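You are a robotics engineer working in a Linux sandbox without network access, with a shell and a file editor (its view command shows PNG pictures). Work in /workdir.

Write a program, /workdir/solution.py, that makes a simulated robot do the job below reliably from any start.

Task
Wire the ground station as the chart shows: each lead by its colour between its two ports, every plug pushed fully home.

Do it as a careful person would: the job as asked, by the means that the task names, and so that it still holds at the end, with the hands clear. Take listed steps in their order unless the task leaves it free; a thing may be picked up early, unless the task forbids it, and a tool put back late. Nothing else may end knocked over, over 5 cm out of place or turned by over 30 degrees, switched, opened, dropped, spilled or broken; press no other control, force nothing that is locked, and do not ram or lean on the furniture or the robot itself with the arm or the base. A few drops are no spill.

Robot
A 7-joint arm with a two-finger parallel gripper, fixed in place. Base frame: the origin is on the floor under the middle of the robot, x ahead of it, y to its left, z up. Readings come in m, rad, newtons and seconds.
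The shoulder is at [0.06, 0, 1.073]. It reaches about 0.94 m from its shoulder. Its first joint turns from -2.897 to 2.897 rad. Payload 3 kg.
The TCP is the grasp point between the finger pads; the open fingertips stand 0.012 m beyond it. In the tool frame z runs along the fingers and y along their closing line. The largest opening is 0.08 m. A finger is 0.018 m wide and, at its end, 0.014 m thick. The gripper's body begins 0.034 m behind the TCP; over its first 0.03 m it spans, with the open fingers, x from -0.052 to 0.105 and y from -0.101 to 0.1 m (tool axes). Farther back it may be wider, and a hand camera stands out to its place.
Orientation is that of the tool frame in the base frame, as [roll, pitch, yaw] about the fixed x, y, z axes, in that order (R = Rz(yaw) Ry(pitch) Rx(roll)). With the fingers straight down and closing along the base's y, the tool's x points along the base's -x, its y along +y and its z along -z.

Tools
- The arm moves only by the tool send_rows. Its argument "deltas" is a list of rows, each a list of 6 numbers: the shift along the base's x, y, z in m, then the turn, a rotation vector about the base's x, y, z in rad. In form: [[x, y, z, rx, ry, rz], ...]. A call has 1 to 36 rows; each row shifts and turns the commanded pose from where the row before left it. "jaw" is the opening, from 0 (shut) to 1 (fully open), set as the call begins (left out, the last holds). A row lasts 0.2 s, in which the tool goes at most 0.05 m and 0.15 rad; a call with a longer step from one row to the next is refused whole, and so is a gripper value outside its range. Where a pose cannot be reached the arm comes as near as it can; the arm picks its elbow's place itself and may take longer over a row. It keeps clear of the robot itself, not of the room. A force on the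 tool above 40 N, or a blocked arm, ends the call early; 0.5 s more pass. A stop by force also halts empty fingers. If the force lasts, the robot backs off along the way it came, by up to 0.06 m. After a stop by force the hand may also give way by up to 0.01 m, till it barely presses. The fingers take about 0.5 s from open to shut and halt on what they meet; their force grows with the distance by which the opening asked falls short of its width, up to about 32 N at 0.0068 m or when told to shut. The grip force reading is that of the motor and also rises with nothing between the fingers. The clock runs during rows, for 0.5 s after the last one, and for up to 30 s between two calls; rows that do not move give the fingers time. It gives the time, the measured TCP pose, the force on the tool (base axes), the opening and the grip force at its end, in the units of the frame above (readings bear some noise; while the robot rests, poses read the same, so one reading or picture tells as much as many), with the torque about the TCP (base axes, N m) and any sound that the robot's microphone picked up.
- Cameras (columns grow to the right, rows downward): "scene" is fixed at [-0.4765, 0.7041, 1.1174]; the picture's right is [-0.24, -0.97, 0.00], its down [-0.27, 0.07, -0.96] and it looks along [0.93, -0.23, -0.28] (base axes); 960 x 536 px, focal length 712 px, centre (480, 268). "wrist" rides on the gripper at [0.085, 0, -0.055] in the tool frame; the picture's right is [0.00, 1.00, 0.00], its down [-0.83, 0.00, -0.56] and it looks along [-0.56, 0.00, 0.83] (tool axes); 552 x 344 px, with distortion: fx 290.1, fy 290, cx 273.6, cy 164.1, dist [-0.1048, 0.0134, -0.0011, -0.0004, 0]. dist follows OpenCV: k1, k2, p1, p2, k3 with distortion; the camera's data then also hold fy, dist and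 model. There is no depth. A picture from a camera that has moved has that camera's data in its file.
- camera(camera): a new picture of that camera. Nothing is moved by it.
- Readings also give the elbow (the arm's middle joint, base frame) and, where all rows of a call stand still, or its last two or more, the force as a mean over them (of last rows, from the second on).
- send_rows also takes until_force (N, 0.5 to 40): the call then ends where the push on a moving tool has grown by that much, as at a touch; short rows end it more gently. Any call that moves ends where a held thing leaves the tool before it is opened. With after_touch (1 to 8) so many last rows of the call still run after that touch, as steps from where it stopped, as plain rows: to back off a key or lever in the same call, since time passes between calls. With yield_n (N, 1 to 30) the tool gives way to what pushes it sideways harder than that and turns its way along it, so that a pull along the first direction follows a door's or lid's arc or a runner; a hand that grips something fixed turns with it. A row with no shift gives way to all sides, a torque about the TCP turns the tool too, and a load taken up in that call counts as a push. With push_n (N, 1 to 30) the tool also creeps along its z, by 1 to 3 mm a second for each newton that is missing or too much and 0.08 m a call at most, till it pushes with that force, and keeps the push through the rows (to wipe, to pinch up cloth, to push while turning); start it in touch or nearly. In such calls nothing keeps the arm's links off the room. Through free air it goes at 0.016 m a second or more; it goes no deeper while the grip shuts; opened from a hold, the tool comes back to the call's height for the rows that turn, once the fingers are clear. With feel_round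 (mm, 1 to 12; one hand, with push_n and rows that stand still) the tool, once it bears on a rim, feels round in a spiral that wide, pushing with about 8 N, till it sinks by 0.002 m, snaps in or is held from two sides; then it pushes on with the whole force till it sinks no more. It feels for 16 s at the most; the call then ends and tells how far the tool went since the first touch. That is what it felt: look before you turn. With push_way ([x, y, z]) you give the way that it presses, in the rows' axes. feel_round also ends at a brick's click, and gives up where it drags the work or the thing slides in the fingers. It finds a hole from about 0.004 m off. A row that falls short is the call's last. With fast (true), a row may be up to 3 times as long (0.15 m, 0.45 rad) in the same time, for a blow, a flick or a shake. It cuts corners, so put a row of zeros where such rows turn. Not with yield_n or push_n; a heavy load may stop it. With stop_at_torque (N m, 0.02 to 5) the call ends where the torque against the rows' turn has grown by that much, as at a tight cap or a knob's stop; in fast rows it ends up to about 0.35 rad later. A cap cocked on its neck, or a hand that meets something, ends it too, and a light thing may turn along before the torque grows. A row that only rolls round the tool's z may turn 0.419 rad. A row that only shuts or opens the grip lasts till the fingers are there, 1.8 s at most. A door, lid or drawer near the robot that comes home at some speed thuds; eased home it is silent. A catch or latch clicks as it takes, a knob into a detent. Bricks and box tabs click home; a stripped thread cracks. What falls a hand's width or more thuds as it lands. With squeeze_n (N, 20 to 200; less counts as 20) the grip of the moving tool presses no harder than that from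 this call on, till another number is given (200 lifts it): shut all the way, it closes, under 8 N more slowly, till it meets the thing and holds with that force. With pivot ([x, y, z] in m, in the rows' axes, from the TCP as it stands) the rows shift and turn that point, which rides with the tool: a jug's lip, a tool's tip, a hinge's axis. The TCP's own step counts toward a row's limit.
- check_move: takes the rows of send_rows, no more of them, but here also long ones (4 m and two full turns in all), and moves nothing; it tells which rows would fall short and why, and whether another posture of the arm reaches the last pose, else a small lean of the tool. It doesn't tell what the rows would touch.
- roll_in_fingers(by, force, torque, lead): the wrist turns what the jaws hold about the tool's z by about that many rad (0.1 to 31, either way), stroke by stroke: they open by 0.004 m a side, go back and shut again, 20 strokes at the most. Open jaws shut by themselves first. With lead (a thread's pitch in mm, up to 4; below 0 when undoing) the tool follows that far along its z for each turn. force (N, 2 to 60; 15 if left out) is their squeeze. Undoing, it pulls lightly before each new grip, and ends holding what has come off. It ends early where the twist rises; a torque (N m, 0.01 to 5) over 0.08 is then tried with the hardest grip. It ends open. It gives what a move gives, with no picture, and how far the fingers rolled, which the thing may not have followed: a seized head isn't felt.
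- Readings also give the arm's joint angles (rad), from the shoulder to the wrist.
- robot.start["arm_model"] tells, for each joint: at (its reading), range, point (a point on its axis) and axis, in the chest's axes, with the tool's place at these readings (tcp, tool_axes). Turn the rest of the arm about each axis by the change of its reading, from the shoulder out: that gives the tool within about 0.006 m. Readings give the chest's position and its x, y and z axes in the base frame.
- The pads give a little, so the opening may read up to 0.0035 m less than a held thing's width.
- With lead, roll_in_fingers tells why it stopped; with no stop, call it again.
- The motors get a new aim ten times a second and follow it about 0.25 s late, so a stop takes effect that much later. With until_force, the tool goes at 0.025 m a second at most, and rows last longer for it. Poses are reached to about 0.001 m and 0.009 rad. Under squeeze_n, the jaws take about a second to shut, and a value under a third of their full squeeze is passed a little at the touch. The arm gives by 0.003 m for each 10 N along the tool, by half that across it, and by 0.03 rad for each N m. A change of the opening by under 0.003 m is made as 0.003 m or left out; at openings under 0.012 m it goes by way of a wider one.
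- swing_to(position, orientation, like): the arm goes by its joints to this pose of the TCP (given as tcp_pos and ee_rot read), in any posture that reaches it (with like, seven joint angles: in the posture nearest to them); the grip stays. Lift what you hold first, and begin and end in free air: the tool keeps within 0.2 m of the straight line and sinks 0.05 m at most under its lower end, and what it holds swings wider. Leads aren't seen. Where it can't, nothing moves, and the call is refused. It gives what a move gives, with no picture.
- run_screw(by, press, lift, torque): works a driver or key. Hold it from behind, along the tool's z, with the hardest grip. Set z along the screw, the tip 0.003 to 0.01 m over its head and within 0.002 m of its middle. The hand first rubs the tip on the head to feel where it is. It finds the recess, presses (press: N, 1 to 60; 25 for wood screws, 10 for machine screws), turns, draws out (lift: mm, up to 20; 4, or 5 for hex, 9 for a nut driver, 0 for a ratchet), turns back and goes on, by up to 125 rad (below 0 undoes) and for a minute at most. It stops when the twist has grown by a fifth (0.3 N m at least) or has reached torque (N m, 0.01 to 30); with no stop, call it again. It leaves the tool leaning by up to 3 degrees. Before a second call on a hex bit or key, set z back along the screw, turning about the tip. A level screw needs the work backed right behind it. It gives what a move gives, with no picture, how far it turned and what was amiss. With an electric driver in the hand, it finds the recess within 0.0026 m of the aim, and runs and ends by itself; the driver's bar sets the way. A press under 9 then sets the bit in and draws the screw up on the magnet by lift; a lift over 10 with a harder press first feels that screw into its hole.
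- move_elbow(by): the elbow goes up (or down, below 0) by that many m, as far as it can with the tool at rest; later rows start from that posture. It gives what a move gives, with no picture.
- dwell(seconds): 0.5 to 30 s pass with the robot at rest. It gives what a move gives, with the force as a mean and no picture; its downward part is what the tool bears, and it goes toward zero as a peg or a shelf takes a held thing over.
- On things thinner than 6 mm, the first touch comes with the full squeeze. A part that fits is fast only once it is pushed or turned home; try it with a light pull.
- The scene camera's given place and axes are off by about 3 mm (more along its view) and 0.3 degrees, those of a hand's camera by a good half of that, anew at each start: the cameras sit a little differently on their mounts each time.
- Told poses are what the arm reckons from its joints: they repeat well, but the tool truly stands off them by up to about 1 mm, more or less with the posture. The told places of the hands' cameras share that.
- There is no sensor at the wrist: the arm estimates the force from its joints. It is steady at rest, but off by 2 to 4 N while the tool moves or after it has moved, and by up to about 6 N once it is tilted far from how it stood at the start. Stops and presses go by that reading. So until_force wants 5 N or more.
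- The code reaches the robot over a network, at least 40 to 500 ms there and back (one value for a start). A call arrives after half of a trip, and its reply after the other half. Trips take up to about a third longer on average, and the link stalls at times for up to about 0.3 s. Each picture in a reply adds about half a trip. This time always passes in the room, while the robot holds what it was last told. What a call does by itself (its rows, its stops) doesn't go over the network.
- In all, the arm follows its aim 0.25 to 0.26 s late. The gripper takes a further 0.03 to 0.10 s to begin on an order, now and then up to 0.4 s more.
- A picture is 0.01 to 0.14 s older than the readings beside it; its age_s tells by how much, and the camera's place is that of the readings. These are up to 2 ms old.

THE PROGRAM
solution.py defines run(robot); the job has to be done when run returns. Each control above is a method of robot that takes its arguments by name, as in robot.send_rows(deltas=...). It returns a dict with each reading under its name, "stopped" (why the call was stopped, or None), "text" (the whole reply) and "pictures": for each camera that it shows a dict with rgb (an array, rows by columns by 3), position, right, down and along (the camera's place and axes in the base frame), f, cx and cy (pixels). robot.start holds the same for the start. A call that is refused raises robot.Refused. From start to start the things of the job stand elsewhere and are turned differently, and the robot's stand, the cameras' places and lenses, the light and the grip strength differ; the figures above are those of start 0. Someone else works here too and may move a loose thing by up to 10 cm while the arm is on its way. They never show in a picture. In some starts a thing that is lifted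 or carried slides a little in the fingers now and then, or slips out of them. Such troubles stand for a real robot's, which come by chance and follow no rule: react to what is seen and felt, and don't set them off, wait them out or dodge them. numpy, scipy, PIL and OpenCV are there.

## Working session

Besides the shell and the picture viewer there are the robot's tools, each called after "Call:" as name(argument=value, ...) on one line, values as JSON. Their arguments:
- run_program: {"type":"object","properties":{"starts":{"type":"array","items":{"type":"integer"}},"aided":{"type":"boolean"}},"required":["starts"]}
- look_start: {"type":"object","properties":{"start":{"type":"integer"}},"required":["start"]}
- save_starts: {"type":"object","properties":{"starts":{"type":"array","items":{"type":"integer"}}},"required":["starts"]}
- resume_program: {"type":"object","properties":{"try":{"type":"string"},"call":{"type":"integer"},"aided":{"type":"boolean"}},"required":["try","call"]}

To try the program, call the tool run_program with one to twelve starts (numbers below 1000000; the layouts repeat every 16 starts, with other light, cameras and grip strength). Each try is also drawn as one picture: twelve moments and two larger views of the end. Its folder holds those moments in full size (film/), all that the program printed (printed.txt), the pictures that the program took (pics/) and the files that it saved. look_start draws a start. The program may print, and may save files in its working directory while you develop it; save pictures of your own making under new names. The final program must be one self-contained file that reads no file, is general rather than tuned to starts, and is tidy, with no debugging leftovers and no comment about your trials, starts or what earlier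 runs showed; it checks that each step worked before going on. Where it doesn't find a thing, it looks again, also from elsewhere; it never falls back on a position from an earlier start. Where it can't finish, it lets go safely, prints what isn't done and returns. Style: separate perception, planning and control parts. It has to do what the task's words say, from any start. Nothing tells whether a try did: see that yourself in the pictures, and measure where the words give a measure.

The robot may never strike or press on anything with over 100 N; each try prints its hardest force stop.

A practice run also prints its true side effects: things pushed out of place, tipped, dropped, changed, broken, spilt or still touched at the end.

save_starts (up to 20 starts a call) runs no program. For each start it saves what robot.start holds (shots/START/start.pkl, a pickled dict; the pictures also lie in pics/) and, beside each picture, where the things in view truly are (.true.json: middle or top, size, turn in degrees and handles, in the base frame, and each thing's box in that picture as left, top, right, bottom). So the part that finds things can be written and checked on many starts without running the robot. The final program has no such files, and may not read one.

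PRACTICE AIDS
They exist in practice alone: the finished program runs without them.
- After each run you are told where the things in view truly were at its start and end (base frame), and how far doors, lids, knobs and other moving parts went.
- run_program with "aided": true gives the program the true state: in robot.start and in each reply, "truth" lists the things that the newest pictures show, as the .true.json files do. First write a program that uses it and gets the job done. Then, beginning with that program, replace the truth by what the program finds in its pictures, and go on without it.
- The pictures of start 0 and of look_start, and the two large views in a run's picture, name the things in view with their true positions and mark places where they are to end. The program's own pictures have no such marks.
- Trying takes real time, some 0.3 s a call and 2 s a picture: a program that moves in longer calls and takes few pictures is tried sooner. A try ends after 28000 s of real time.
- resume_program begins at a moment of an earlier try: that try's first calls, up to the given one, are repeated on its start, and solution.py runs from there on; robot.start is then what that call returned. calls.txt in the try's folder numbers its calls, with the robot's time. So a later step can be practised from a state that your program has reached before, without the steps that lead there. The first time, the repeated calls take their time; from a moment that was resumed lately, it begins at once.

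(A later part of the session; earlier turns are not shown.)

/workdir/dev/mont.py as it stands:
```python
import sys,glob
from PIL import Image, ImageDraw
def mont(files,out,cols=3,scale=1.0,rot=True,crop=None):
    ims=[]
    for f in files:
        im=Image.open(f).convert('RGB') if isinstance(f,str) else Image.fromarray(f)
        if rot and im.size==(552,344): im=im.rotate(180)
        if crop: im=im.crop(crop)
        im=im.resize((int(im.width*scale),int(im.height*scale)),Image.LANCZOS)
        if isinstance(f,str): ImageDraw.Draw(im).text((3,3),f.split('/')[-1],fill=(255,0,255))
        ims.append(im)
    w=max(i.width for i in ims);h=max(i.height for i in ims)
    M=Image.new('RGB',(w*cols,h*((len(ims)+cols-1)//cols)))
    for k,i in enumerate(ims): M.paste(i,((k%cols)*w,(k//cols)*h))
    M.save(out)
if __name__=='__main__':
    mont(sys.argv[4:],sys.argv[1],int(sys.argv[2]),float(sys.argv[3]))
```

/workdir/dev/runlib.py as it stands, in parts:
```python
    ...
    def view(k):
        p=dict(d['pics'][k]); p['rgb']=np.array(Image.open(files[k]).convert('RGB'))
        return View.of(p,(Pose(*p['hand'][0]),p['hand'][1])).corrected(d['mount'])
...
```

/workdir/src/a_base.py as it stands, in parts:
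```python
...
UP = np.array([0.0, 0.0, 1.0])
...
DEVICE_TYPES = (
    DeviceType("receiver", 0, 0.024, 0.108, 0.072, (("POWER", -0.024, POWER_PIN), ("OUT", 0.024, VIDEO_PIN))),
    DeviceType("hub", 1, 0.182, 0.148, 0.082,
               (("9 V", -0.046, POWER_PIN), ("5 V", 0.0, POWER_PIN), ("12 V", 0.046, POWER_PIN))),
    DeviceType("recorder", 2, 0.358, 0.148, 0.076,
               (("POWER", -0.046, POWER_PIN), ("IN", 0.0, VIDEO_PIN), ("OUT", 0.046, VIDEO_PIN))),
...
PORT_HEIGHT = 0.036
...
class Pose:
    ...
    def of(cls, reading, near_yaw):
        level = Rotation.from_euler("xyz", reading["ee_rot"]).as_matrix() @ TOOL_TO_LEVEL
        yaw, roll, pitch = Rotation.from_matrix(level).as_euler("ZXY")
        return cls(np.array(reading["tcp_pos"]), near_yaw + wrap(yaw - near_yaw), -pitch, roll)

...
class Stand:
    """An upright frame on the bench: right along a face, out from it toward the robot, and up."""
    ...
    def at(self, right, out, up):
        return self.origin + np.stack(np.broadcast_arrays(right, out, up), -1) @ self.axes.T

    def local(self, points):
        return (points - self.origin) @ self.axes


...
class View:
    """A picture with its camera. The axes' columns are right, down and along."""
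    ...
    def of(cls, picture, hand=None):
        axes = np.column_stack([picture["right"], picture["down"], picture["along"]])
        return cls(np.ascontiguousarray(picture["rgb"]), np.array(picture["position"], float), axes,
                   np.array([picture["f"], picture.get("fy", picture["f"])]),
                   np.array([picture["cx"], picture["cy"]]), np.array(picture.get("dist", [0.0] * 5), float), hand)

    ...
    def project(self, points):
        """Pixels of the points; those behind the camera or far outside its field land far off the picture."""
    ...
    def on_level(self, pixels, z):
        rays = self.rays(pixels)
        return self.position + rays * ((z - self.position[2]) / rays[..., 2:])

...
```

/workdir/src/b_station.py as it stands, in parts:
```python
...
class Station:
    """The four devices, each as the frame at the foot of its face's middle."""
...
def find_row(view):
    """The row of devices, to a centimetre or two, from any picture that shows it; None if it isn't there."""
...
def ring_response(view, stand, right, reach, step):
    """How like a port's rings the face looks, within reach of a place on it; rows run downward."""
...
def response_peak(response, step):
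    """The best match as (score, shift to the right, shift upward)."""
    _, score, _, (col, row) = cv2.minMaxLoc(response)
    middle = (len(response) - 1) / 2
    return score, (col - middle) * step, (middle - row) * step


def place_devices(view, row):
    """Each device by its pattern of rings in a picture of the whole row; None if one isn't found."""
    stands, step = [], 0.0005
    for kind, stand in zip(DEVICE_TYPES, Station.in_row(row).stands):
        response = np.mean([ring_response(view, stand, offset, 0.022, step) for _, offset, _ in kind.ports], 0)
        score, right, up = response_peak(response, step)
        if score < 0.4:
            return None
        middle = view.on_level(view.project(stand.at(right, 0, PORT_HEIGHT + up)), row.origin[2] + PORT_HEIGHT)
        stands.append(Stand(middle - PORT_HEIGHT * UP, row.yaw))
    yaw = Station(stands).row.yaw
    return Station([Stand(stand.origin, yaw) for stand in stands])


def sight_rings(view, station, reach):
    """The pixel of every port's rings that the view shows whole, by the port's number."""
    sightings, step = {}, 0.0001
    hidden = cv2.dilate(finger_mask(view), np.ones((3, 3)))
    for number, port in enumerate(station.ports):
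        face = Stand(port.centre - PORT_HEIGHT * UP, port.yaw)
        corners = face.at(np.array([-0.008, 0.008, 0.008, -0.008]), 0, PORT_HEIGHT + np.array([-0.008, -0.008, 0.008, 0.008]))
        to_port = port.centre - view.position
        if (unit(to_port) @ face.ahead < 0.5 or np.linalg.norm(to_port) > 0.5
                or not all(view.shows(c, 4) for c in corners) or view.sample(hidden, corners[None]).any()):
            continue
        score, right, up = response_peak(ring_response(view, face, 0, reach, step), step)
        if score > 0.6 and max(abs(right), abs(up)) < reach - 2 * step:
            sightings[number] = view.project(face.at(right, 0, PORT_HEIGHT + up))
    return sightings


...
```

```bash
cd /workdir; ls runs/010_start9; tail -8 runs/010_start9/calls.txt | cut -c1-600; python3 - <<'E'
import pickle
d=pickle.load(open('/workdir/shots/9/start.pkl','rb'))
print([k for k in d]); print(d['text'][:1500]); import pprint; pprint.pprint(d['arm_model'])
E
```

```text
calls.txt
film
film.png
log.txt
maps.png
pics
printed.txt
solution.py
state.pkl
19 23.7 s send_rows
20 23.7 s camera
21 24.8 s send_rows
22 24.9 s camera
23 25.9 s send_rows
24 26.0 s camera
25 27.0 s send_rows
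26 27.1 s camera
['stopped', 'text', 'time_s', 'tcp_pos', 'ee_rot', 'contact_force', 'moment', 'gripper_width', 'grasp_force', 'joint angles', 'elbow', 'chest position', 'chest axes', 'pictures', 'arm_model']
time_s: 0.0
tcp_pos: [0.2132, 0.3515, 1.0595]
ee_rot: [3.141, 0.0, 3.142]
contact_force: [0.0, 0.0, 0.0]
moment: [0.0, 0.0, 0.0]
gripper_width: 0.08
grasp_force: 0.0
joint angles: [1.138, -0.494, 0.021, 2.597, 0.01, 1.038, 1.15]
elbow: [0.0261, -0.0691, 1.3898]
chest position: [0.0001, 0.0002, 1.0732]
chest axes: [[1.0, 0.0, 0.0], [0.0, 1.0, 0.0], [0.0, 0.0, 1.0]]
{'at': [1.13848, -0.4941, 0.02042, 2.59722, 0.01065, 1.03882, 1.15087],
 'axis': [[0.0, 0.0, 1.0],
          [-0.908, 0.419, 0.0],
          [-0.1987, -0.4306, 0.8804],
          [-0.9153, 0.4027, -0.0097],
          [0.3514, 0.7866, -0.5076],
          [-0.9132, 0.4076, -0.0005],
          [0.0003, -0.0006, -1.0]],
 'point': [[0.06, 0.0, 0.0],
           [0.06, 0.0, 0.0],
           [-0.0028, -0.1361, 0.2782],
           [0.0261, -0.0694, 0.3173],
           [0.1773, 0.2713, 0.1935],
           [0.1773, 0.2713, 0.1935],
           [0.2132, 0.3515, 0.0864]],
 'range': [[-2.86234, 2.86234],
           [-1.72788, 1.72788],
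           [-2.86234, 2.86234],
           [0.10472, 3.03687],
           [-2.86234, 2.86234],
           [-0.57596, 3.12414],
           [-3.64774, 2.07694]],
 'slides': [False, False, False, False, False, False, False],
 'tcp': [0.2132, 0.3515, -0.0136],
 'tool_axes': [[-1.0, -0.0001, -0.0003],
               [-0.0002, 1.0, -0.0006],
               [0.0003, -0.0006, -1.0]]}
```

```bash
cd /workdir; cat > solution.py <<'E'
import numpy as np
def run(robot):
    s=robot.start
    print({k:v for k,v in s.items() if k in('tcp_pos','ee_rot','joint angles','elbow')})
    r=robot.send_rows(deltas=[[0,0,0,0,0,0]]); print(r['text'][:700])
    d=np.array([-0.2857,0.1463,-0.1084]); rot=np.array([-0.707,0.707,0])*1.0
    rows=[list(map(float,np.append(d,rot)/8))]*8
    print(robot.check_move(deltas=rows))
    r=robot.send_rows(deltas=rows); print(r['text'][:900]); print([k for k in r])
E
```

```text
(no output)
```

Call:
resume_program(try="010_start9", call=20)

```text
start 9: the program ran to its end; ended at 25 s after 3 calls; force stops 0; side effects: none; picture: runs/011_start9/film.png
truly, at the start (base frame, m): red lead middle [0.13, 0.485, 0.743]; red plug middle [0.157, 0.606, 0.746], turned -25.0 degrees; red plug middle [0.209, 0.578, 0.746], turned -29.0 degrees; white lead middle [0.231, 0.497, 0.743]; white plug middle [0.293, 0.606, 0.746], turned -39.0 degrees; white plug middle [0.337, 0.565, 0.746], turned -45.0 degrees; green lead middle [0.299, 0.387, 0.743]; green plug middle [0.372, 0.486, 0.746], turned -51.0 degrees; green plug middle [0.41, 0.44, 0.746], turned -51.0 degrees; yellow lead middle [0.225, 0.294, 0.741]; yellow plug middle [0.297, 0.397, 0.747], turned -48.0 degrees; yellow plug middle [0.336, 0.352, 0.746], turned -49.0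 degrees; blue lead middle [0.385, 0.156, 0.742]; blue plug middle [0.453, 0.259, 0.746], turned -48.0 degrees; blue plug middle [0.494, 0.214, 0.746], turned -48.0 degrees
truly, at the end (base frame, m): red lead middle [0.13, 0.485, 0.743]; red plug middle [0.157, 0.606, 0.746], turned -25.0 degrees; red plug middle [0.209, 0.578, 0.746], turned -29.0 degrees; white lead middle [0.231, 0.497, 0.743]; white plug middle [0.293, 0.606, 0.746], turned -39.0 degrees; white plug middle [0.337, 0.565, 0.746], turned -45.0 degrees; green lead middle [0.299, 0.387, 0.743]; green plug middle [0.372, 0.486, 0.746], turned -51.0 degrees; green plug middle [0.41, 0.44, 0.746], turned -51.0 degrees; yellow lead middle [0.225, 0.294, 0.741]; yellow plug middle [0.297, 0.397, 0.747], turned -48.0 degrees; yellow plug middle [0.336, 0.352, 0.746], turned -49.0 degrees; blue lead middle [0.385, 0.156, 0.742]; blue plug middle [0.453, 0.259, 0.746], turned -48.0 degrees; blue plug middle [0.494, 0.214, 0.746], turned -48.0 degrees; wiring chart middle [0.568, 0.744, 0.963], turned -47.0 degrees
{'tcp_pos': [0.3468, 0.4943, 1.0712], 'ee_rot': [3.14, 0.696, -2.36], 'joint angles': [2.855, 0.464, -1.728, 2.416, 0.841, 0.209, -0.293], 'elbow': [-0.0419, 0.1151, 1.361]}
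time_s: 24.6
tcp_pos: [0.3472, 0.494, 1.071]
ee_rot: [3.14, 0.696, -2.361]
contact_force: [0.8, -0.5, 2.2]
mean force: [0.78, -0.48, 2.17]
moment: [-0.13, -0.09, -0.12]
gripper_width: 0.08
grasp_force: 0.1
joint angles: [2.855, 0.464, -1.728, 2.416, 0.84, 0.209, -0.291]
elbow: [-0.0419, 0.1151, 1.361]
joints allow a turn about the tool's z of: [0.0, -3.316]
chest position: [0.0001, 0.0002, 1.0732]
chest axes: [[1.0, 0.0, 0.0], [0.0, 1.0, 0.0], [0.0, 0.0, 1.0]]
{'stopped': None, 'text': "would fall short: row 1, 2, 3, 4, 5, 6, 7, 8 (row 1: the arm would meet the robot's body; short by 0.037 m and 0.105 rad; another posture of the arm reaches the last pose)", 'would fall short': "row 1, 2, 3, 4, 5, 6, 7, 8 (row 1: the arm would meet the robot's body; short by 0.037 m and 0.105 rad; another posture of the arm reaches the last pose)", 'pictures': {}}
time_s: 25.4
tcp_pos: [0.3429, 0.4955, 1.0686]
ee_rot: [-3.138, 0.683, -2.354]
contact_force: [1.7, 2.3, 4.0]
moment: [-0.32, 0.21, 0.01]
gripper_width: 0.08
grasp_force: 0.0
joint angles: [2.854, 0.476, -1.723, 2.414, 0.834, 0.23, -0.279]
elbow: [-0.045, 0.116, 1.3588]
out of reach, approached as far as the arm can: row 1 (row 1: the arm would meet the robot's body; short by 0.037 m and 0.105 rad)
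joints allow a turn about the tool's z of: [0.0, -3.316]
chest position: [0.0001, 0.0001, 1.0732]
chest axes: [[1.0, 0.0, 0.0], [0.0, 1.0, 0.0001], [0.0, -0.0001, 1.0]]
['stopped', 'text', 'time_s', 'tcp_pos', 'ee_rot', 'contact_force', 'moment', 'gripper_width', 'grasp_force', 'joint angles', 'elbow', 'out of reach, approached as far as the arm can', "joints allow a turn about the tool's z of", 'chest position', 'chest axes', 'pictures']
```

```bash
cd /workdir; cat > solution.py <<'E'
import numpy as np
def show(n,r): print(n,r['time_s'],r['tcp_pos'],r['ee_rot'],r['joint angles'],r['elbow'],[ (k,r[k]) for k in r if k not in ('text','time_s','tcp_pos','ee_rot','joint angles','elbow','contact_force','moment','gripper_width','grasp_force','chest position','chest axes','pictures')])
def run(robot):
    s=robot.start
    r=robot.move_elbow(by=0.2); show('elbow',r)
    d=np.array([-0.2857,0.1463,-0.1084]); rot=np.array([-0.707,0.707,0])*1.0
    rows=[list(map(float,np.append(d,rot)/8))]*8
    print(robot.check_move(deltas=rows)['text'])
    try:
        r=robot.swing_to(position=s['tcp_pos'],orientation=s['ee_rot'],like=[1.0,-0.3,0,2.3,0,0.8,0.2]); show('swing',r)
    except robot.Refused as e: print('refused',e)
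    print(robot.check_move(deltas=rows)['text'])
    r=robot.send_rows(deltas=rows); show('rows',r)
    r=robot.move_elbow(by=0.2); show('elbow',r)
E
```

```text
(no output)
```

Call:
resume_program(try="010_start9", call=20)

```text
start 9: the program ran to its end; ended at 33 s after 6 calls; force stops 0; side effects: none; picture: runs/012_start9/film.png
truly, at the start (base frame, m): red lead middle [0.13, 0.485, 0.743]; red plug middle [0.157, 0.606, 0.746], turned -25.0 degrees; red plug middle [0.209, 0.578, 0.746], turned -29.0 degrees; white lead middle [0.231, 0.497, 0.743]; white plug middle [0.293, 0.606, 0.746], turned -39.0 degrees; white plug middle [0.337, 0.565, 0.746], turned -45.0 degrees; green lead middle [0.299, 0.387, 0.743]; green plug middle [0.372, 0.486, 0.746], turned -51.0 degrees; green plug middle [0.41, 0.44, 0.746], turned -51.0 degrees; yellow lead middle [0.225, 0.294, 0.741]; yellow plug middle [0.297, 0.397, 0.747], turned -48.0 degrees; yellow plug middle [0.336, 0.352, 0.746], turned -49.0 degrees; blue lead middle [0.385, 0.156, 0.742]; blue plug middle [0.453, 0.259, 0.746], turned -48.0 degrees; blue plug middle [0.494, 0.214, 0.746], turned -48.0 degrees
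truly, at the end (base frame, m): red lead middle [0.13, 0.485, 0.743]; red plug middle [0.157, 0.606, 0.746], turned -25.0 degrees; red plug middle [0.209, 0.578, 0.746], turned -29.0 degrees; white lead middle [0.231, 0.497, 0.743]; white plug middle [0.293, 0.606, 0.746], turned -39.0 degrees; white plug middle [0.337, 0.565, 0.746], turned -45.0 degrees; green lead middle [0.299, 0.387, 0.743]; green plug middle [0.372, 0.486, 0.746], turned -51.0 degrees; green plug middle [0.41, 0.44, 0.746], turned -51.0 degrees; yellow lead middle [0.225, 0.294, 0.741]; yellow plug middle [0.297, 0.397, 0.747], turned -48.0 degrees; yellow plug middle [0.336, 0.352, 0.746], turned -49.0 degrees; blue lead middle [0.385, 0.156, 0.742]; blue plug middle [0.453, 0.259, 0.746], turned -48.0 degrees; blue plug middle [0.494, 0.214, 0.746], turned -48.0 degrees; rumpled orange t-shirt middle [-0.132, 0.973, 0.766], its own corners (two of the hem, then the upper outer ends) [[-0.155, 0.918, 0.746], [-0.17, 0.97, 0.742], [-0.102, 0.956, 0.741], [-0.236, 1.076, 0.747]], the middle of its top edge [-0.131, 1.028, 0.742], 20% lying open
elbow 24.7 [0.3471, 0.4938, 1.071] [3.14, 0.696, -2.361] [2.855, 0.464, -1.728, 2.416, 0.84, 0.209, -0.291] [-0.0419, 0.115, 1.361] [('stopped', None), ('out of reach, approached as far as the arm can', 'row 1')]
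would fall short: row 1, 2, 3, 4, 5, 6, 7, 8 (row 1: the arm would meet the robot's body; short by 0.037 m and 0.105 rad; another posture of the arm reaches the last pose)
swing 29.2 [0.3469, 0.494, 1.0714] [3.138, 0.695, -2.363] [0.602, -0.12, 0.391, 2.44, -0.635, 0.162, 0.82] [0.074, 0.0471, 1.396] [('stopped', None)]
every row is in reach
rows 31.5 [0.0603, 0.6403, 0.9629] [-3.135, -0.304, -2.365] [1.031, 0.6, 0.6, 1.588, -0.119, 1.264, 0.852] [0.14, 0.2251, 1.295] [('stopped', None), ("joints allow a turn about the tool's z of", [1.396, -4.887])]
elbow 32.6 [0.0599, 0.6403, 0.9634] [-3.14, -0.302, -2.362] [1.166, 0.555, 0.429, 1.595, -0.012, 1.253, 0.785] [0.1189, 0.225, 1.302] [('stopped', None), ('out of reach, approached as far as the arm can', 'row 1')]
```

```bash
cd /workdir; python3 - <<'E'
import re
p='src/b_station.py'; s=open(p).read()
old=s[s.index('def place_devices'):s.index('def sight_rings')]
new='''def place_devices(view, row):
    """Each device by its pattern of rings in a picture of the whole row; None if one isn't found."""
    stands, step = [], 0.0005
    for kind in DEVICE_TYPES:
        best_score, middle = 0.4, None
        for out in np.arange(-0.04, 0.041, 0.008):
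            stand = Stand(row.at(kind.middle, out, 0), row.yaw)
            response = np.mean([ring_response(view, stand, offset, 0.04, step) for _, offset, _ in kind.ports], 0)
            score, right, up = response_peak(response[len(response) // 2 - 12:len(response) // 2 + 13], step)
            if score > best_score:
                best_score, middle = score, stand.at(right, 0, PORT_HEIGHT + up)
        if middle is None:
            return None
        stands.append(view.on_level(view.project(middle), row.origin[2] + PORT_HEIGHT) - PORT_HEIGHT * UP)
    yaw = Station([Stand(origin, row.yaw) for origin in stands]).row.yaw
    return Station([Stand(origin, yaw) for origin in stands])


'''
s=s.replace(old,new)
s=s.replace('''    middle = (len(response) - 1) / 2
    return score, (col - middle) * step, (middle - row) * step''','''    return score, (col - (response.shape[1] - 1) / 2) * step, ((response.shape[0] - 1) / 2 - row) * step''')
open(p,'w').write(s)
E
cd dev; cat > t13.py <<'E'
from load import *
from PIL import Image
import time
for run in sorted(glob.glob('../runs/010_*')):
    def pic(n):
        j=json.load(open(f'{run}/pics/{n}.json')); j['rgb']=np.array(Image.open(f'{run}/pics/{n}.png').convert('RGB')); return View.of(j)
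    row=find_row(pic('000_scene')); v=pic('002_wrist'); t=time.time()
    st=place_devices(v,row); print(run,round(time.time()-t,2),[ (row.local(s.origin)[:2]*1e3).round().tolist() for s in st.stands],np.degrees(st.row.yaw).round(1))
    sc=[]
    for kind, stand in zip(DEVICE_TYPES, st.stands):
        response = np.mean([ring_response(v, stand, offset, 0.005, 0.0005) for _, offset, _ in kind.ports], 0); sc.append(round(response.max(),2))
    r2=find_row(v)
    print('   ',sc,r2 and ((st.row.local(r2.origin)*1e3).round(),np.degrees(r2.yaw)))
E
python3 t13.py
```

```text
../runs/010_start0 0.35 [[24.0, -2.0], [179.0, 1.0], [353.0, 4.0], [520.0, 7.0]] 45.0
    [np.float32(0.59), np.float32(0.71), np.float32(0.64), np.float32(0.76)] (array([-3.,  5.,  0.]), np.float64(46.0))
../runs/010_start1 0.3 [[36.0, -3.0], [195.0, 1.0], [372.0, 4.0], [543.0, 7.0]] 44.9
    [np.float32(0.45), np.float32(0.61), np.float32(0.5), np.float32(0.62)] (array([ 0., -6.,  0.]), np.float64(44.0))
../runs/010_start11 0.31 [[24.0, -9.0], [183.0, -4.0], [359.0, -0.0], [528.0, 4.0]] 44.6
    [np.float32(0.6), np.float32(0.77), np.float32(0.69), np.float32(0.78)] (array([-2., -3.,  0.]), np.float64(44.0))
../runs/010_start14 0.38 [[32.0, -19.0], [191.0, -15.0], [367.0, -10.0], [536.0, -6.0]] 44.6
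    [np.float32(0.54), np.float32(0.73), np.float32(0.64), np.float32(0.74)] (array([-1., -1.,  0.]), np.float64(44.0))
../runs/010_start3 0.37 [[22.0, -5.0], [180.0, -2.0], [356.0, 1.0], [526.0, 3.0]] 45.1
    [np.float32(0.6), np.float32(0.79), np.float32(0.71), np.float32(0.81)] (array([2., 5., 0.]), np.float64(46.0))Traceback (most recent call last):
  File "/workdir/dev/t13.py", line 8, in <module>
    st=place_devices(v,row); print(run,round(time.time()-t,2),[ (row.local(s.origin)[:2]*1e3).round().tolist() for s in st.stands],np.degrees(st.row.yaw).round(1))
                                                                                                                        ^^^^^^^^^
AttributeError: 'NoneType' object has no attribute 'stands'
```

View /workdir/runs/010_start0/maps.png

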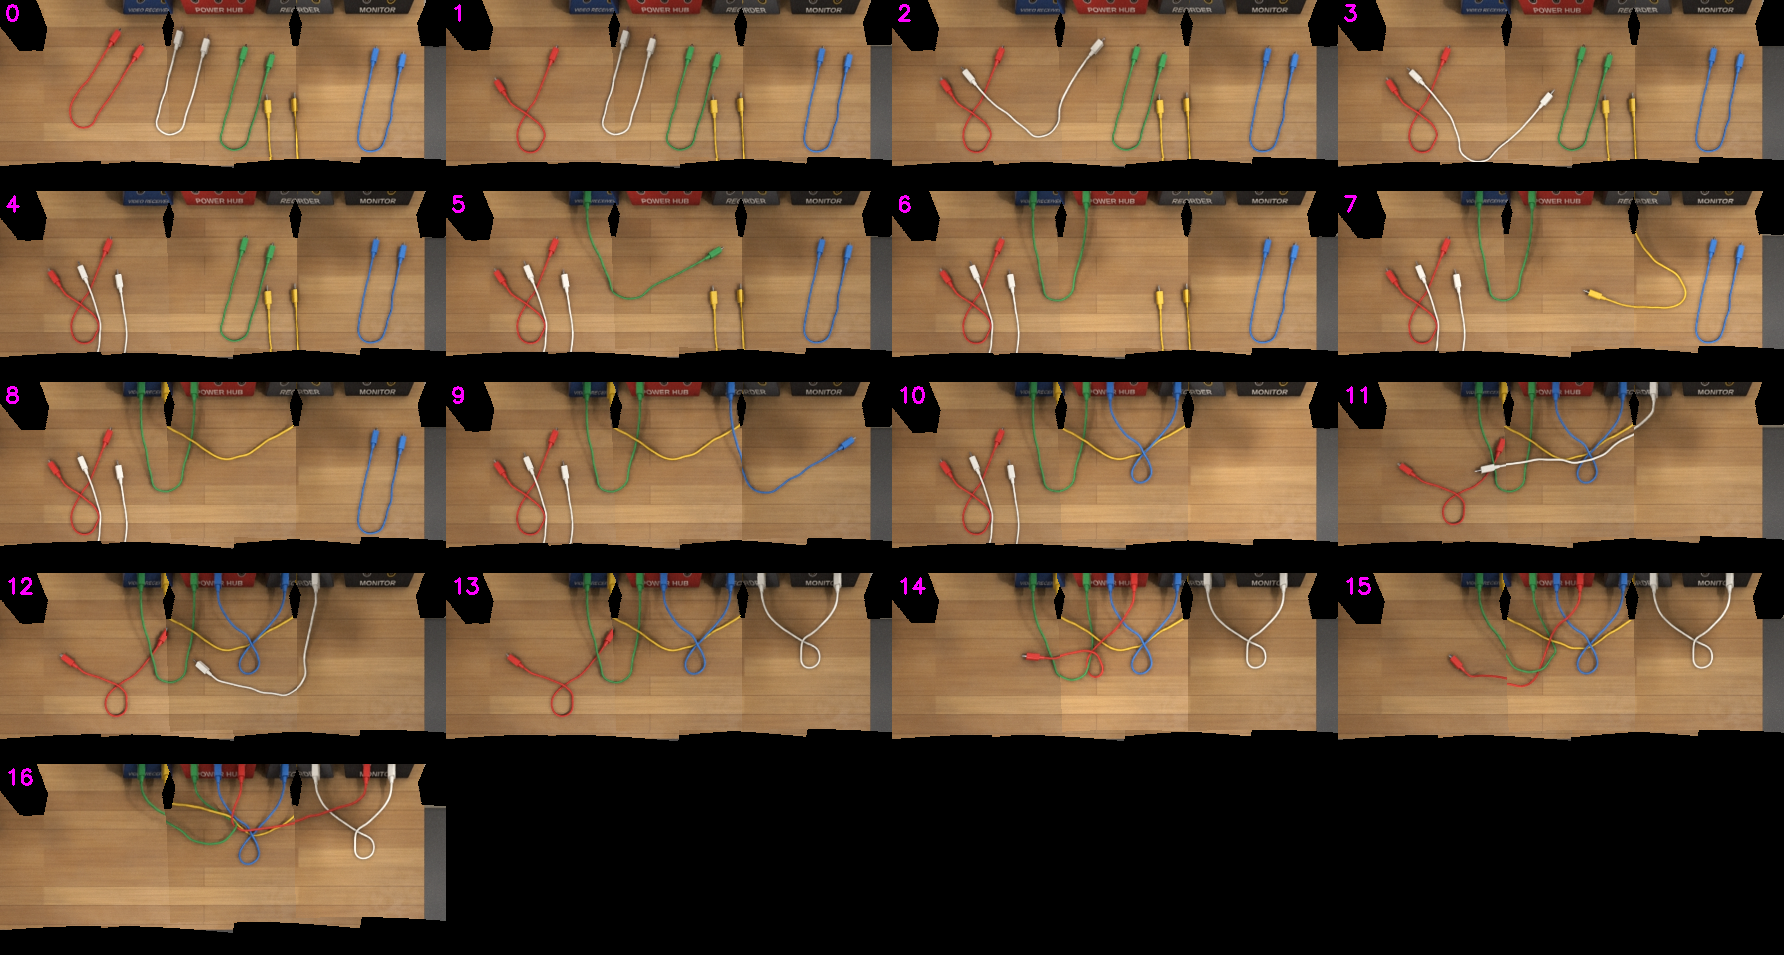

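```bash
cd /workdir; python3 - <<'E'
from PIL import Image
ims=[Image.open(f'runs/010_start{n}/maps.png') for n in (1,3,11)]
M=Image.new('RGB',(ims[0].width,sum(i.height for i in ims))); y=0
for i in ims: M.paste(i,(0,y)); y+=i.height
M.resize((int(M.width*.8),int(M.height*.8)),Image.LANCZOS).save('/tmp/m.png'); print(M.size)
E
```

```text
(1784, 2865)
```

View /tmp/m.png

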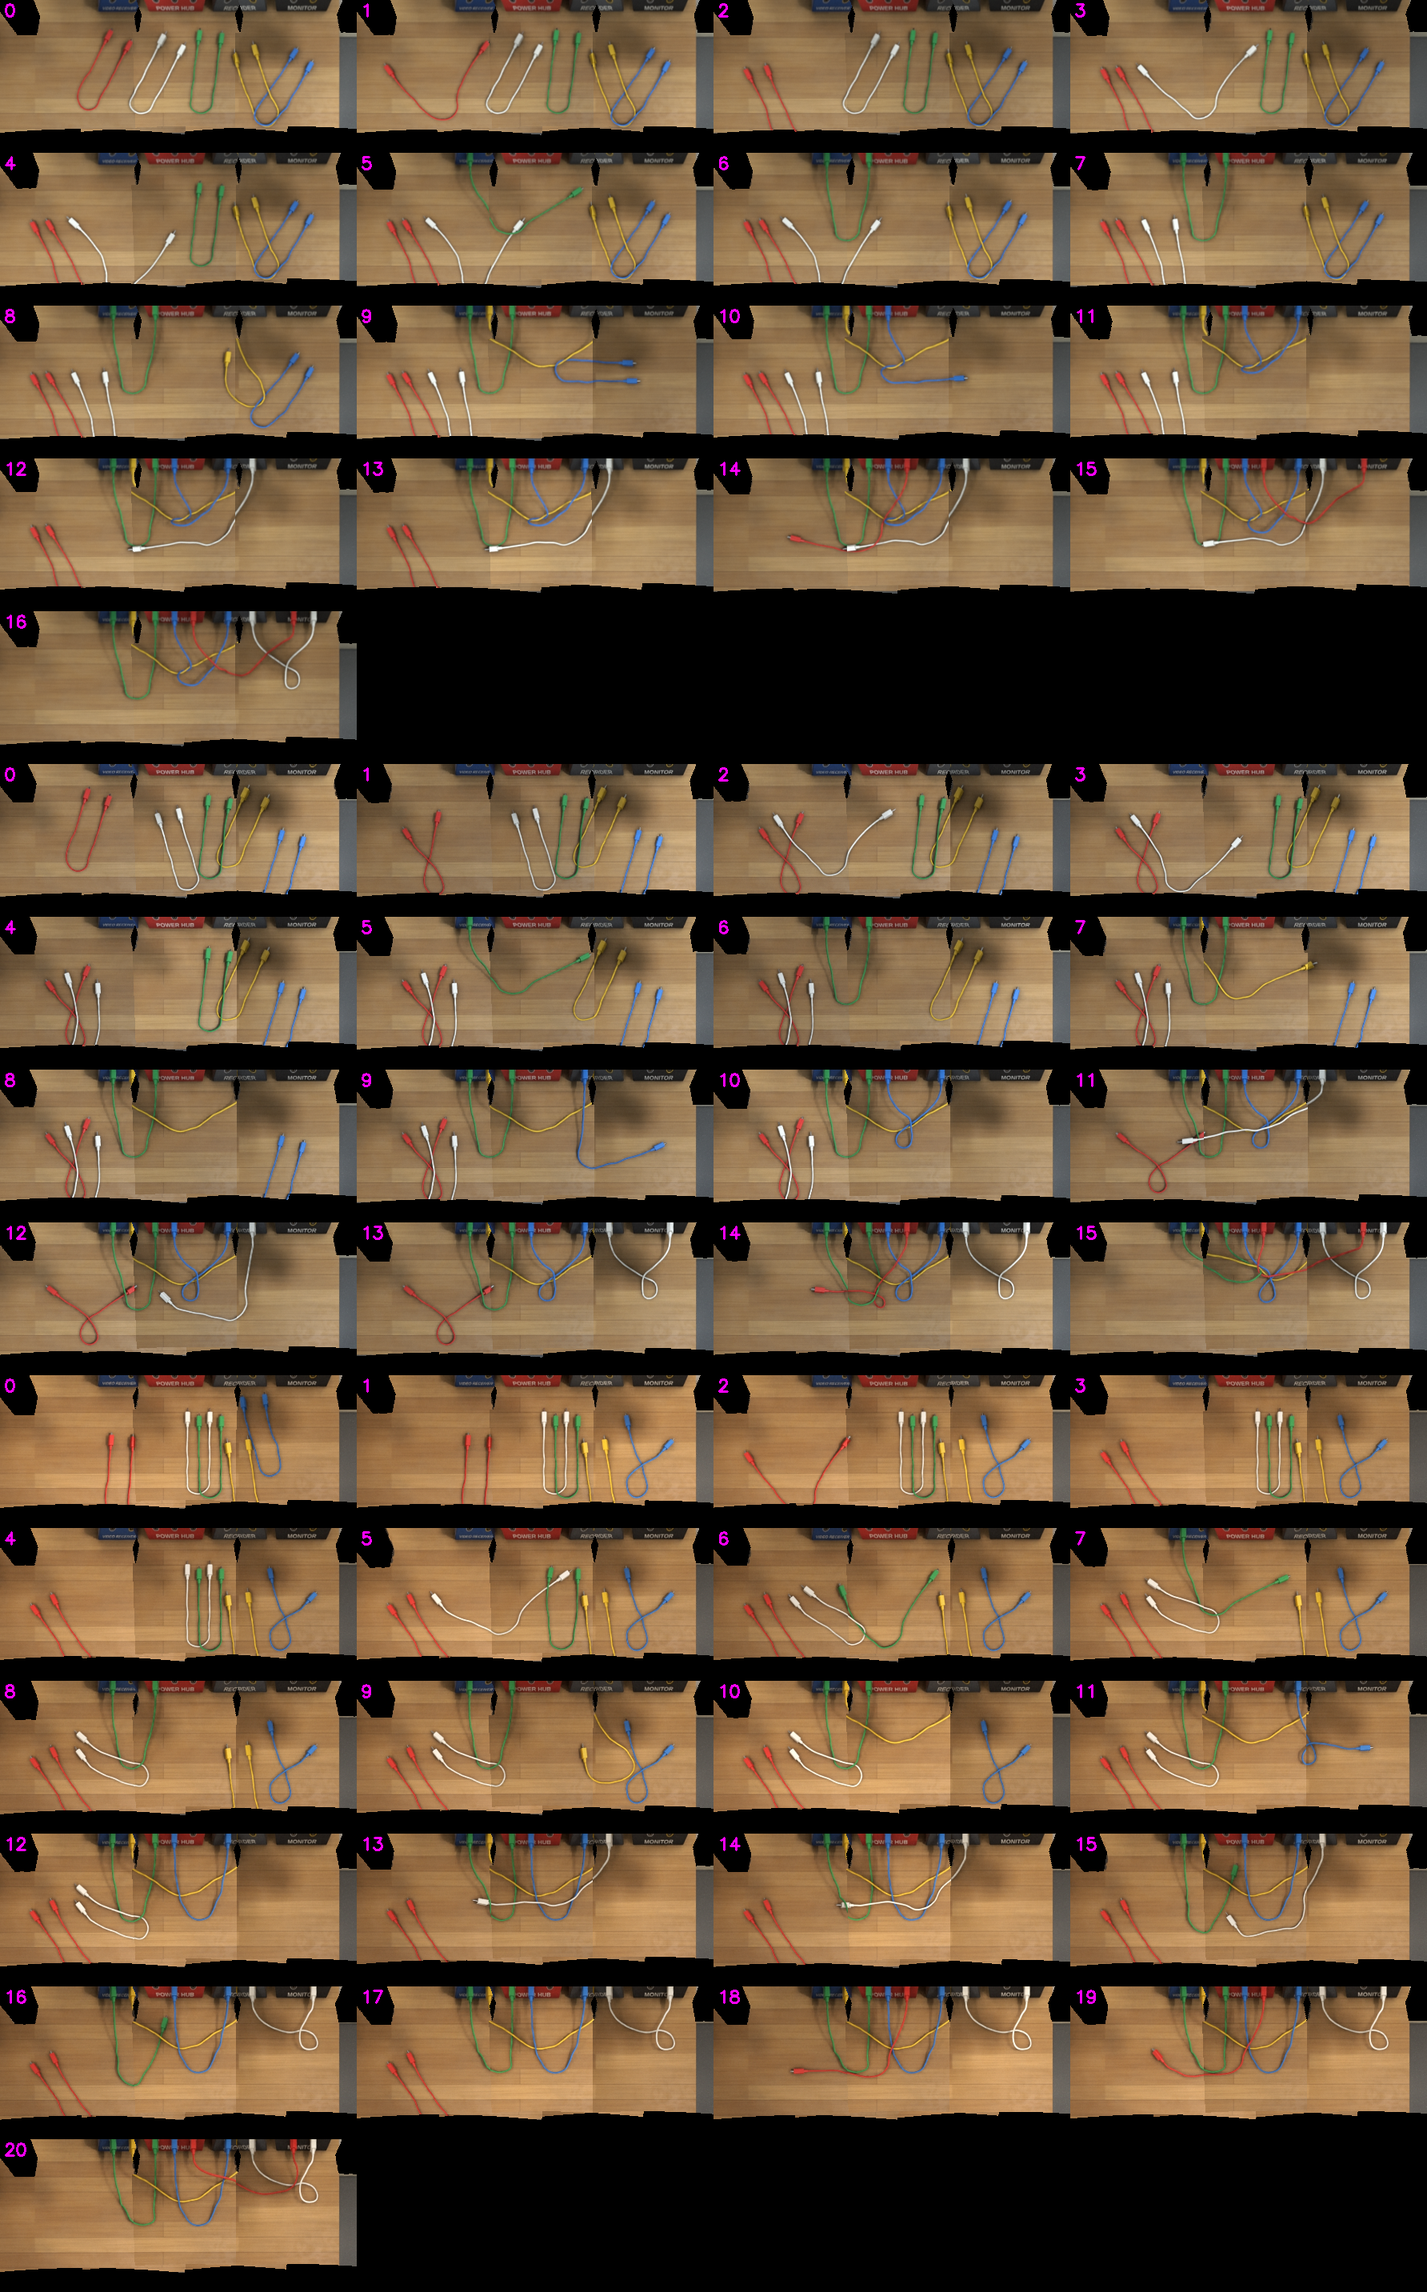

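```bash
cd /workdir; awk '/== map 14/,/== map 15/' runs/010_start0/log.txt | tail -32 | head -20 | cut -c1-230; echo; awk '/== map 18/,/== map 19/' runs/010_start11/log.txt | tail -36 | head -24| cut -c1-230
```

```text
 send 13 {'until_force': 7} t 714.1 err [-0.7 -0.6 -0.7] 0.007 F [ 1.5 -0.1 -1.9] w 0.0122  
  pic 80
 hold [-0.4  0.  -9.5] -11.5 [err r0.2 o0.8 u0.1 yaw0 pitch-17.1 true tilt70]
 send 3 {'until_force': 7} t 717.5 err [-1.  -0.7  0.1] 0.005 F [ 0.7  1.1 -0.1] w 0.0122  
 send 1 {'until_force': 7} t 719.8 err [ 0.3 -0.1  0.1] 0.007 F [ 1.4  0.  -1.1] w 0.0122  
  at [ 0.3 13.9  0.1] [ 1.  -1.  -1.1] 0
 send 1 {'until_force': 7} t 721.0 err [-6.4 -6.9  0.4] 0.007 F [ 1.5  0.2 -1.9] w 0.0122  stopped in row 1: the force on the tool changed by as much as was asked; the commanded pose now lies on the row's line, as far along as the
  at [0.3 8.4 0.4] [ 0.9 -1.2 -1.9] 0
 send 3 {'push_n': 20, 'feel_round': 4} t 732.2 err [4.1 4.8 0.7] 0.065 F [-0.5 -1.7 -1.1] w 0.0122  stopped in row 3: it sank and bears again, or is held from two sides; the commanded pose is now the measured one
  at [-0.2  2.2  1.1] [ 0.9  1.6 -1.1] [-4.5 -6.7 -1.4]
 send 8 {'push_n': 20} t 734.4 err [0.1 0.1 0.2] 0.01 F [-14.6 -13.2   4. ] w 0.0122  
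  at [-0.2  2.   1.3] [-1.  19.7  4. ] [-14.3 -13.1   4.1]
 send 8 {'push_n': 30} t 736.5 err [ 1.8  1.7 -0.6] 0.006 F [-23.8 -20.6   7.8] w 0.0122  
  at [-0.1 -0.5  0.7] [-2.2 31.4  7.8] [-20.8 -18.8   6.5]
 send 1 {} t 737.3 err [ 3.6  3.1 -1.3] 0.007 F [-11.2 -10.8   0. ] w 0.0122 snap 
  at [-0.1 -0.5  0.6] [-0.3 15.6  0. ] 0
 done False snap -0.0005
 send 1 {} t 738.2 err [2.3 2.8 1.7] 0.015 F [ 0.4 -1.7 -1.4] w 0.0122 pop 
 REFUSED 0.0122
 send 3 {'until_force': 7} t 742.2 err [2.6 3.2 1.2] 0.015 F [ 2.1  0.  -0.9] w 0.0122  

  pic 95
 hold [-0.3 -0.  -9. ] -11.2 [err r0.0 o-0.3 u0.2 yaw-1 pitch-17.0 true tilt73]
 send 3 {'until_force': 7} t 853.7 err [ 0.7 -1.  -0.6] 0.009 F [-0.1  0.3 -0.8] w 0.0122  
 send 1 {'until_force': 7} t 855.3 err [ 0.1 -0.9 -1.4] 0.009 F [-1.8  0.  -0.2] w 0.0122  
 send 1 {} t 856.2 err [ 0.7 -0.5 -1.5] 0.007 F [-1.6  0.   0.2] w 0.0122  
 send 1 {} t 857.0 err [ 0.7 -0.7 -0.7] 0.009 F [-1.  -0.4  0.1] w 0.0122  
 send 1 {} t 857.9 err [ 0.9 -1.1 -1.5] 0.009 F [-1.2  0.   0. ] w 0.0122  
 send 1 {} t 858.8 err [ 1.2 -1.1 -0.8] 0.009 F [-1.5 -0.1  0. ] w 0.0122  
  at [ 0.3 13.9  0.6] [-1.   1.1  0. ] 0
 send 1 {'until_force': 7} t 860.1 err [-6.1 -6.6 -0.6] 0.009 F [-0.9 -0.9 -0.9] w 0.0122  stopped in row 1: the force on the tool changed by as much as was asked; the commanded pose now lies on the row's line, as far along as the
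  at [-0.9  7.9  0.8] [ 0.   1.3 -0.9] 0
 send 3 {'push_n': 20, 'feel_round': 4} t 871.9 err [3.6 3.4 4.4] 0.074 F [-2.5 -0.2  1.4] w 0.0122  stopped in row 3: it sank and bears again, or is held from two sides; the commanded pose is now the measured one
  at [-0.8  3.   5.2] [-1.6  1.9  1.4] [-8.  -5.5  1.7]
 send 8 {'push_n': 20} t 874.1 err [0.1 0.2 0.2] 0.012 F [-16.1 -12.    6.6] w 0.0122  
  at [-0.9  2.8  5.4] [-2.8 19.9  6.6] [-15.5 -11.3   6.2]
 send 8 {'push_n': 30} t 876.4 err [ 0.7  0.1 -0.5] 0.007 F [-24.  -17.7   8.3] w 0.0122  
  at [-0.4  2.2  4.9] [-4.4 29.5  8.3] [-23.3 -17.2   8.6]
 send 1 {} t 877.2 err [ 3.5  2.7 -1.3] 0.007 F [-12.2  -8.6   2.9] w 0.0122  
  at [-0.5  2.3  4.8] [-2.5 14.7  2.9] 0
 done False  0.0023
 send 1 {} t 878.2 err [2.5 4.1 1.3] 0.012 F [-1.   2.  -0.2] w 0.0122  
 REFUSED 0.0122
 send 3 {'until_force': 7} t 882.4 err [-0.1 -0.6 -0.7] 0.0 F [-1.6  1.6 -0.2] w 0.0122  
NOTE rest [-62. 161.]
```

```bash
cd /workdir; cat > dev/ins.py <<'E'
import sys,re
for run in sys.argv[1:]:
    print('#',run); cur=None
    for l in open(f'/workdir/runs/{run}/log.txt'):
        l=l.strip()
        if l.startswith('choices'): m=re.search(r"\('(\w+)', (-?\d+), (\w+),",l); name=m[1][0]+m[3]; cur=None
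        elif l.startswith('hold'):
            m=re.search(r'err (r\S+ o\S+ u\S+) yaw(\S+) pitch(\S+) true tilt(\d+)',l)
            cur=name+(f' [{m[1]} y{m[2]} dp{abs(float(m[3]))-(90-int(m[4])):.0f}]' if m else ''); last=None
        elif cur and l.startswith('at'):
            v=' '.join(re.match(r'at \[([^\]]*)\]',l)[1].split())
            if v!=last and pend is not None: cur+=f' {pend}({v})'; pend=None
            last=v
        elif l.startswith('send'):
            pend='feel a'+re.search(r'\] (\S+) F',l)[1] if 'feel_round' in l else 'p'+re.search(r"'push_n': (\d+)",l)[1] if 'push_n' in l else ''
            if 'snap' in l: pend+='*'
        elif cur and l.startswith('done'): print(cur,'' if 'True' in l else 'FAIL'); cur=None
E
python3 dev/ins.py 010_start0 010_start1 010_start3 010_start11 | cut -c1-210
```

```text
# 010_start0
g0 [r0.6 o0.5 u1.6 y-0 dp3] (0.2 15.8 0.) (0.1 9.4 -1.2) feel a0.042*(-0.1 -0.2 -0.2) 
g2 [r0.3 o1.4 u0.7 y1 dp0] (0.2 14.5 -0.1) (-0.3 7.6 -0.2) feel a0.029*(-0.1 -0.2 0.2) 
y6 [r0.4 o1.7 u1.1 y0 dp0] (-0.3 18. 0.) (0. 9.5 -0.3) p20*(-0.1 -0.8 -0.1) (-0.1 -0.7 -0.2) 
y1 [r0.7 o0.4 u0.8 y-1 dp0] (-0. 14.7 -0.8) (0.1 9. -0.6) p20*(-0.1 -0.8 -0.4) (-0.1 -0.7 -0.4) 
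b5 [r0.6 o0.1 u1.3 y0 dp0] (0.2 12.9 -0.2) (-0.1 6.8 -0.4) feel a0.029*(-0.2 -0.9 0.1) 
b3 [r0.2 o0.5 u0.2 y1 dp0] (-0.2 12.9 0.4) (-0.2 8.5 -0.5) feel a0.043*(-0.3 -1.1 0.4) 
w7 [r0.0 o0.4 u2.3 y0 dp1] (-0. 18.3 -0.3) (0.1 6.2 0.3) p20*(-0.2 -0.4 0.8) (-0.1 -0.4 0.9) 
w9 [r0.4 o-0.1 u-1.6 y1 dp-9] (0.4 15.1 0.1) (0.6 9.7 0.4) p20(-0.1 5.2 0.6) p30(-0.1 4.7 0.5) (0. 4.8 0.3) FAIL
w9 [r-0.1 o1.2 u2.6 y-10 dp-0] (0.4 19.5 0.4) (0.5 12.5 -0.1) feel a0.022*(-0.2 -0.5 1.2) 
r4 [r-0.1 o1.2 u1.0 y-0 dp0] (0.2 14.1 -0.8) (-0.1 9.6 -0.1) feel a0.048(-0. 4.5 0.4) p20*(-0.2 0.2 0.4) (-0.2 0.4 0.2) 
r8 [r0.2 o0.8 u0.1 y0 dp-3] (0.3 13.9 0.1) (0.3 8.4 0.4) feel a0.065(-0.2 2.2 1.1) p20(-0.2 2. 1.3) p30(-0.1 -0.5 0.7) *(-0.1 -0.5 0.6) FAIL
r8 [r0.4 o0.8 u1.6 y-91 dp4] (0.2 13.6 -0.1) (0.1 7.9 -2.2) feel a0.038(-0.6 3.7 -1.6) p20(-0.5 3.2 -1.5) p30*(-0.2 -1.1 -1.1) (-0.2 -0.9 -1.3) 
# 010_start1
g0 [r-0.2 o0.8 u0.2 y0 dp0] (0.1 12.9 0.3) (-0.1 6.8 -0.6) feel a0.057*(-0.2 0.2 0.6) 
g2 [r0.4 o-0.3 u0.6 y0 dp0] (0.4 14.4 0.1) (-0.3 7.4 -0.3) feel a0.025*(-0.3 -0.1 0.2) 
y6 [r0.1 o0.5 u1.0 y0 dp-1] (0.4 18.1 -0.6) (0.1 13.1 -0.6) feel a0.015*(-0.2 0.2 0.6) 
y1 [r-0.2 o1.3 u1.3 y-0 dp0] (0.3 17.9 0.2) (-0. 11.7 -0.3) feel a0.02*(-0.3 0.5 0.1) 
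b3 [r0.4 o-1.5 u0.4 y1 dp0] (-0.2 13.8 0.5) (-0.7 5.3 0.3) p20*(-0.7 -2.2 0.1) (-0.6 -2.1 0.2) 
b5 [r0.4 o-1.6 u0.5 y2 dp0] (-0.1 10.9 0.1) (-0.4 4.3 -0.2) p20*(-0.4 -2. -0.1) (-0.3 -1.9 -0.2) 
w7 [r0.4 o0.5 u0.7 y-0 dp0] (-0.1 15.7 0.4) (-0.3 6.3 0.1) p20*(-0.2 -0.7 0.2) 
r4 [r0.1 o0.9 u0.4 y-0 dp0] (-0.2 11.6 0.2) (-0.4 9.1 -0.5) feel a0.027*(-0.4 -0.5 -0.) 
r8 [r0.6 o0.8 u0.2 y0 dp0] (-0.1 13.8 0.2) (-0.1 7.5 -0.3) feel a0.018*(-0.1 -0.3 -0.1) 
w9 [r0.3 o0.6 u1.9 y-0 dp1] (-0.4 17.8 0.3) (-0.3 10.2 0.6) feel a0.029*(-0.1 -0.2 1.6) 
# 010_start3
g0 [r0.1 o0.8 u1.0 y-1 dp0] (0.3 12.4 -0.1) (-0.2 7. -0.3) feel a0.022*(-0.4 -0.5 0.2) 
g2 [r0.2 o-1.3 u-0.3 y0 dp1] (0.3 14.9 -0.1) (-0.5 5.4 -0.3) p20*(-0.5 -2.2 -0.4) 
y1 [r-0.2 o1.8 u0.4 y-0 dp1] (0.4 16. -0.) (0. 13.4 -0.3) feel a0.022*(-0.3 0.4 -0.6) 
y6 [r0.6 o0.5 u1.1 y1 dp0] (-0.2 17.1 0.3) (-0.4 8.7 -0.2) p20*(-0.3 -1.4 -0.) (-0.4 -1.3 -0.) 
b5 [r-0.2 o0.1 u1.0 y-0 dp0] (-0.1 12.3 -0.4) (-0.5 7.4 -0.2) feel a0.035*(-0.5 -0.6 0.5) 
b3 [r0.2 o-0.7 u0.8 y0 dp0] (-0. 13.9 0.2) (-0.4 6.2 -0.3) feel a0.025*(-0.2 -1.9 0.2) 
w7 [r-0.1 o-0.3 u0.2 y0 dp0] (-1.1 19.1 -0.1) (-0.6 10.4 -0.1) feel a0.018*(-0.6 -1.2 0.7) (-0.6 -1.2 0.6) 
w9 [r0.6 o0.3 u2.8 y-1 dp-14] (-1. 19.4 0.5) (-0.2 13.2 0.1) feel a0.024(0.3 12.4 0.8) (0.2 12.7 1.1) FAIL
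w9 [r-0.1 o1.2 u-0.1 y-16 dp0] (-0.2 17.3 0.3) (-0.1 11.8 -0.1) feel a0.026*(0.1 -1.4 -0.8) 
r4 [r0.4 o1.3 u1.1 y-0 dp0] (0.3 15.7 0.1) (0.1 10.5 -0.7) feel a0.031*(-0.4 0.4 0.1) 
r8 [r0.0 o0.4 u1.3 y0 dp0] (-0.6 13. -0.4) (-0.1 9.2 0.1) feel a0.079*(-0.2 -0.7 1.2) 
# 010_start11
g0 [r-0.5 o-0.1 u1.1 y-0 dp0] (-0.3 15.1 0.2) (-0.2 8.2 -0.3) feel a0.023*(-0.3 -0.1 0.1) 
g2 [r-0.2 o1.4 u2.1 y0 dp-1] (0.4 13.9 -0.9) (-0.1 9.8 0.6) feel a0.052*(-0.7 0.6 1.7) 
y6 [r-0.1 o1.5 u1.1 y-0 dp3] (-0.2 19.6 -0.3) (-0.5 8.6 -1.6) p20(-0.4 4.7 -1.3) p30*(-0.5 -1.5 -1.4) 
y1 [r-0.3 o0.7 u0.3 y0 dp1] (0.1 18. -0.1) (-0. 9. -0.4) p20*(-0.5 -0.1 -0.2) (-0.3 -0. -0.2) 
b5 [r-0.1 o-0.1 u0.6 y-0 dp0] (0.1 12.7 0.3) (-0.2 5.7 -0.1) p20*(-0.2 -1.2 -0.3) (-0.3 -1.1 -0.3) 
b3 [r0.1 o-1.6 u-0.2 y0 dp-1] (-0.1 11.7 -0.9) (-0.7 6.8 -0.1) feel a0.042*(-0.5 -2.9 0.6) 
w7 [r-0.3 o0.1 u-0.0 y-1 dp-0] (-0.1 17. -0.3) (-0.5 4.8 -0.5) p20*(-0.4 -1.6 -0.4) (-0.3 -1.6 -0.5) 
w9 [r0.5 o0.3 u1.2 y-0 dp0] (0.3 18.6 -0.2) (0.3 11.7 -0.6) feel a0.034*(-0.1 -1.2 0.4) 
g2 [r0.3 o0.7 u0.9 y1 dp0] (-0.5 13.7 -0.2) (-0.6 9.7 -0.1) feel a0.019*(-0.4 0.2 0.1) 
r4 [r0.2 o0.3 u1.2 y-0 dp3] (0.2 14.1 -0.2) (0. 6.2 -0.8) feel a0.037(-0.8 2.9 2.) p20*(-0.7 -0.8 1.7) 
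r8 [r0.0 o-0.3 u0.2 y-1 dp0] (0.3 13.9 0.6) (-0.9 7.9 0.8) feel a0.074(-0.8 3. 5.2) p20(-0.9 2.8 5.4) p30(-0.4 2.2 4.9) (-0.5 2.3 4.8) FAIL
r8 [r-0.3 o0.0 u-0.6 y-16 dp0] (0.1 13.7 0.2) (0. 6.6 -0.8) feel a0.019*(-0.2 -1.9 -0.6) 
```

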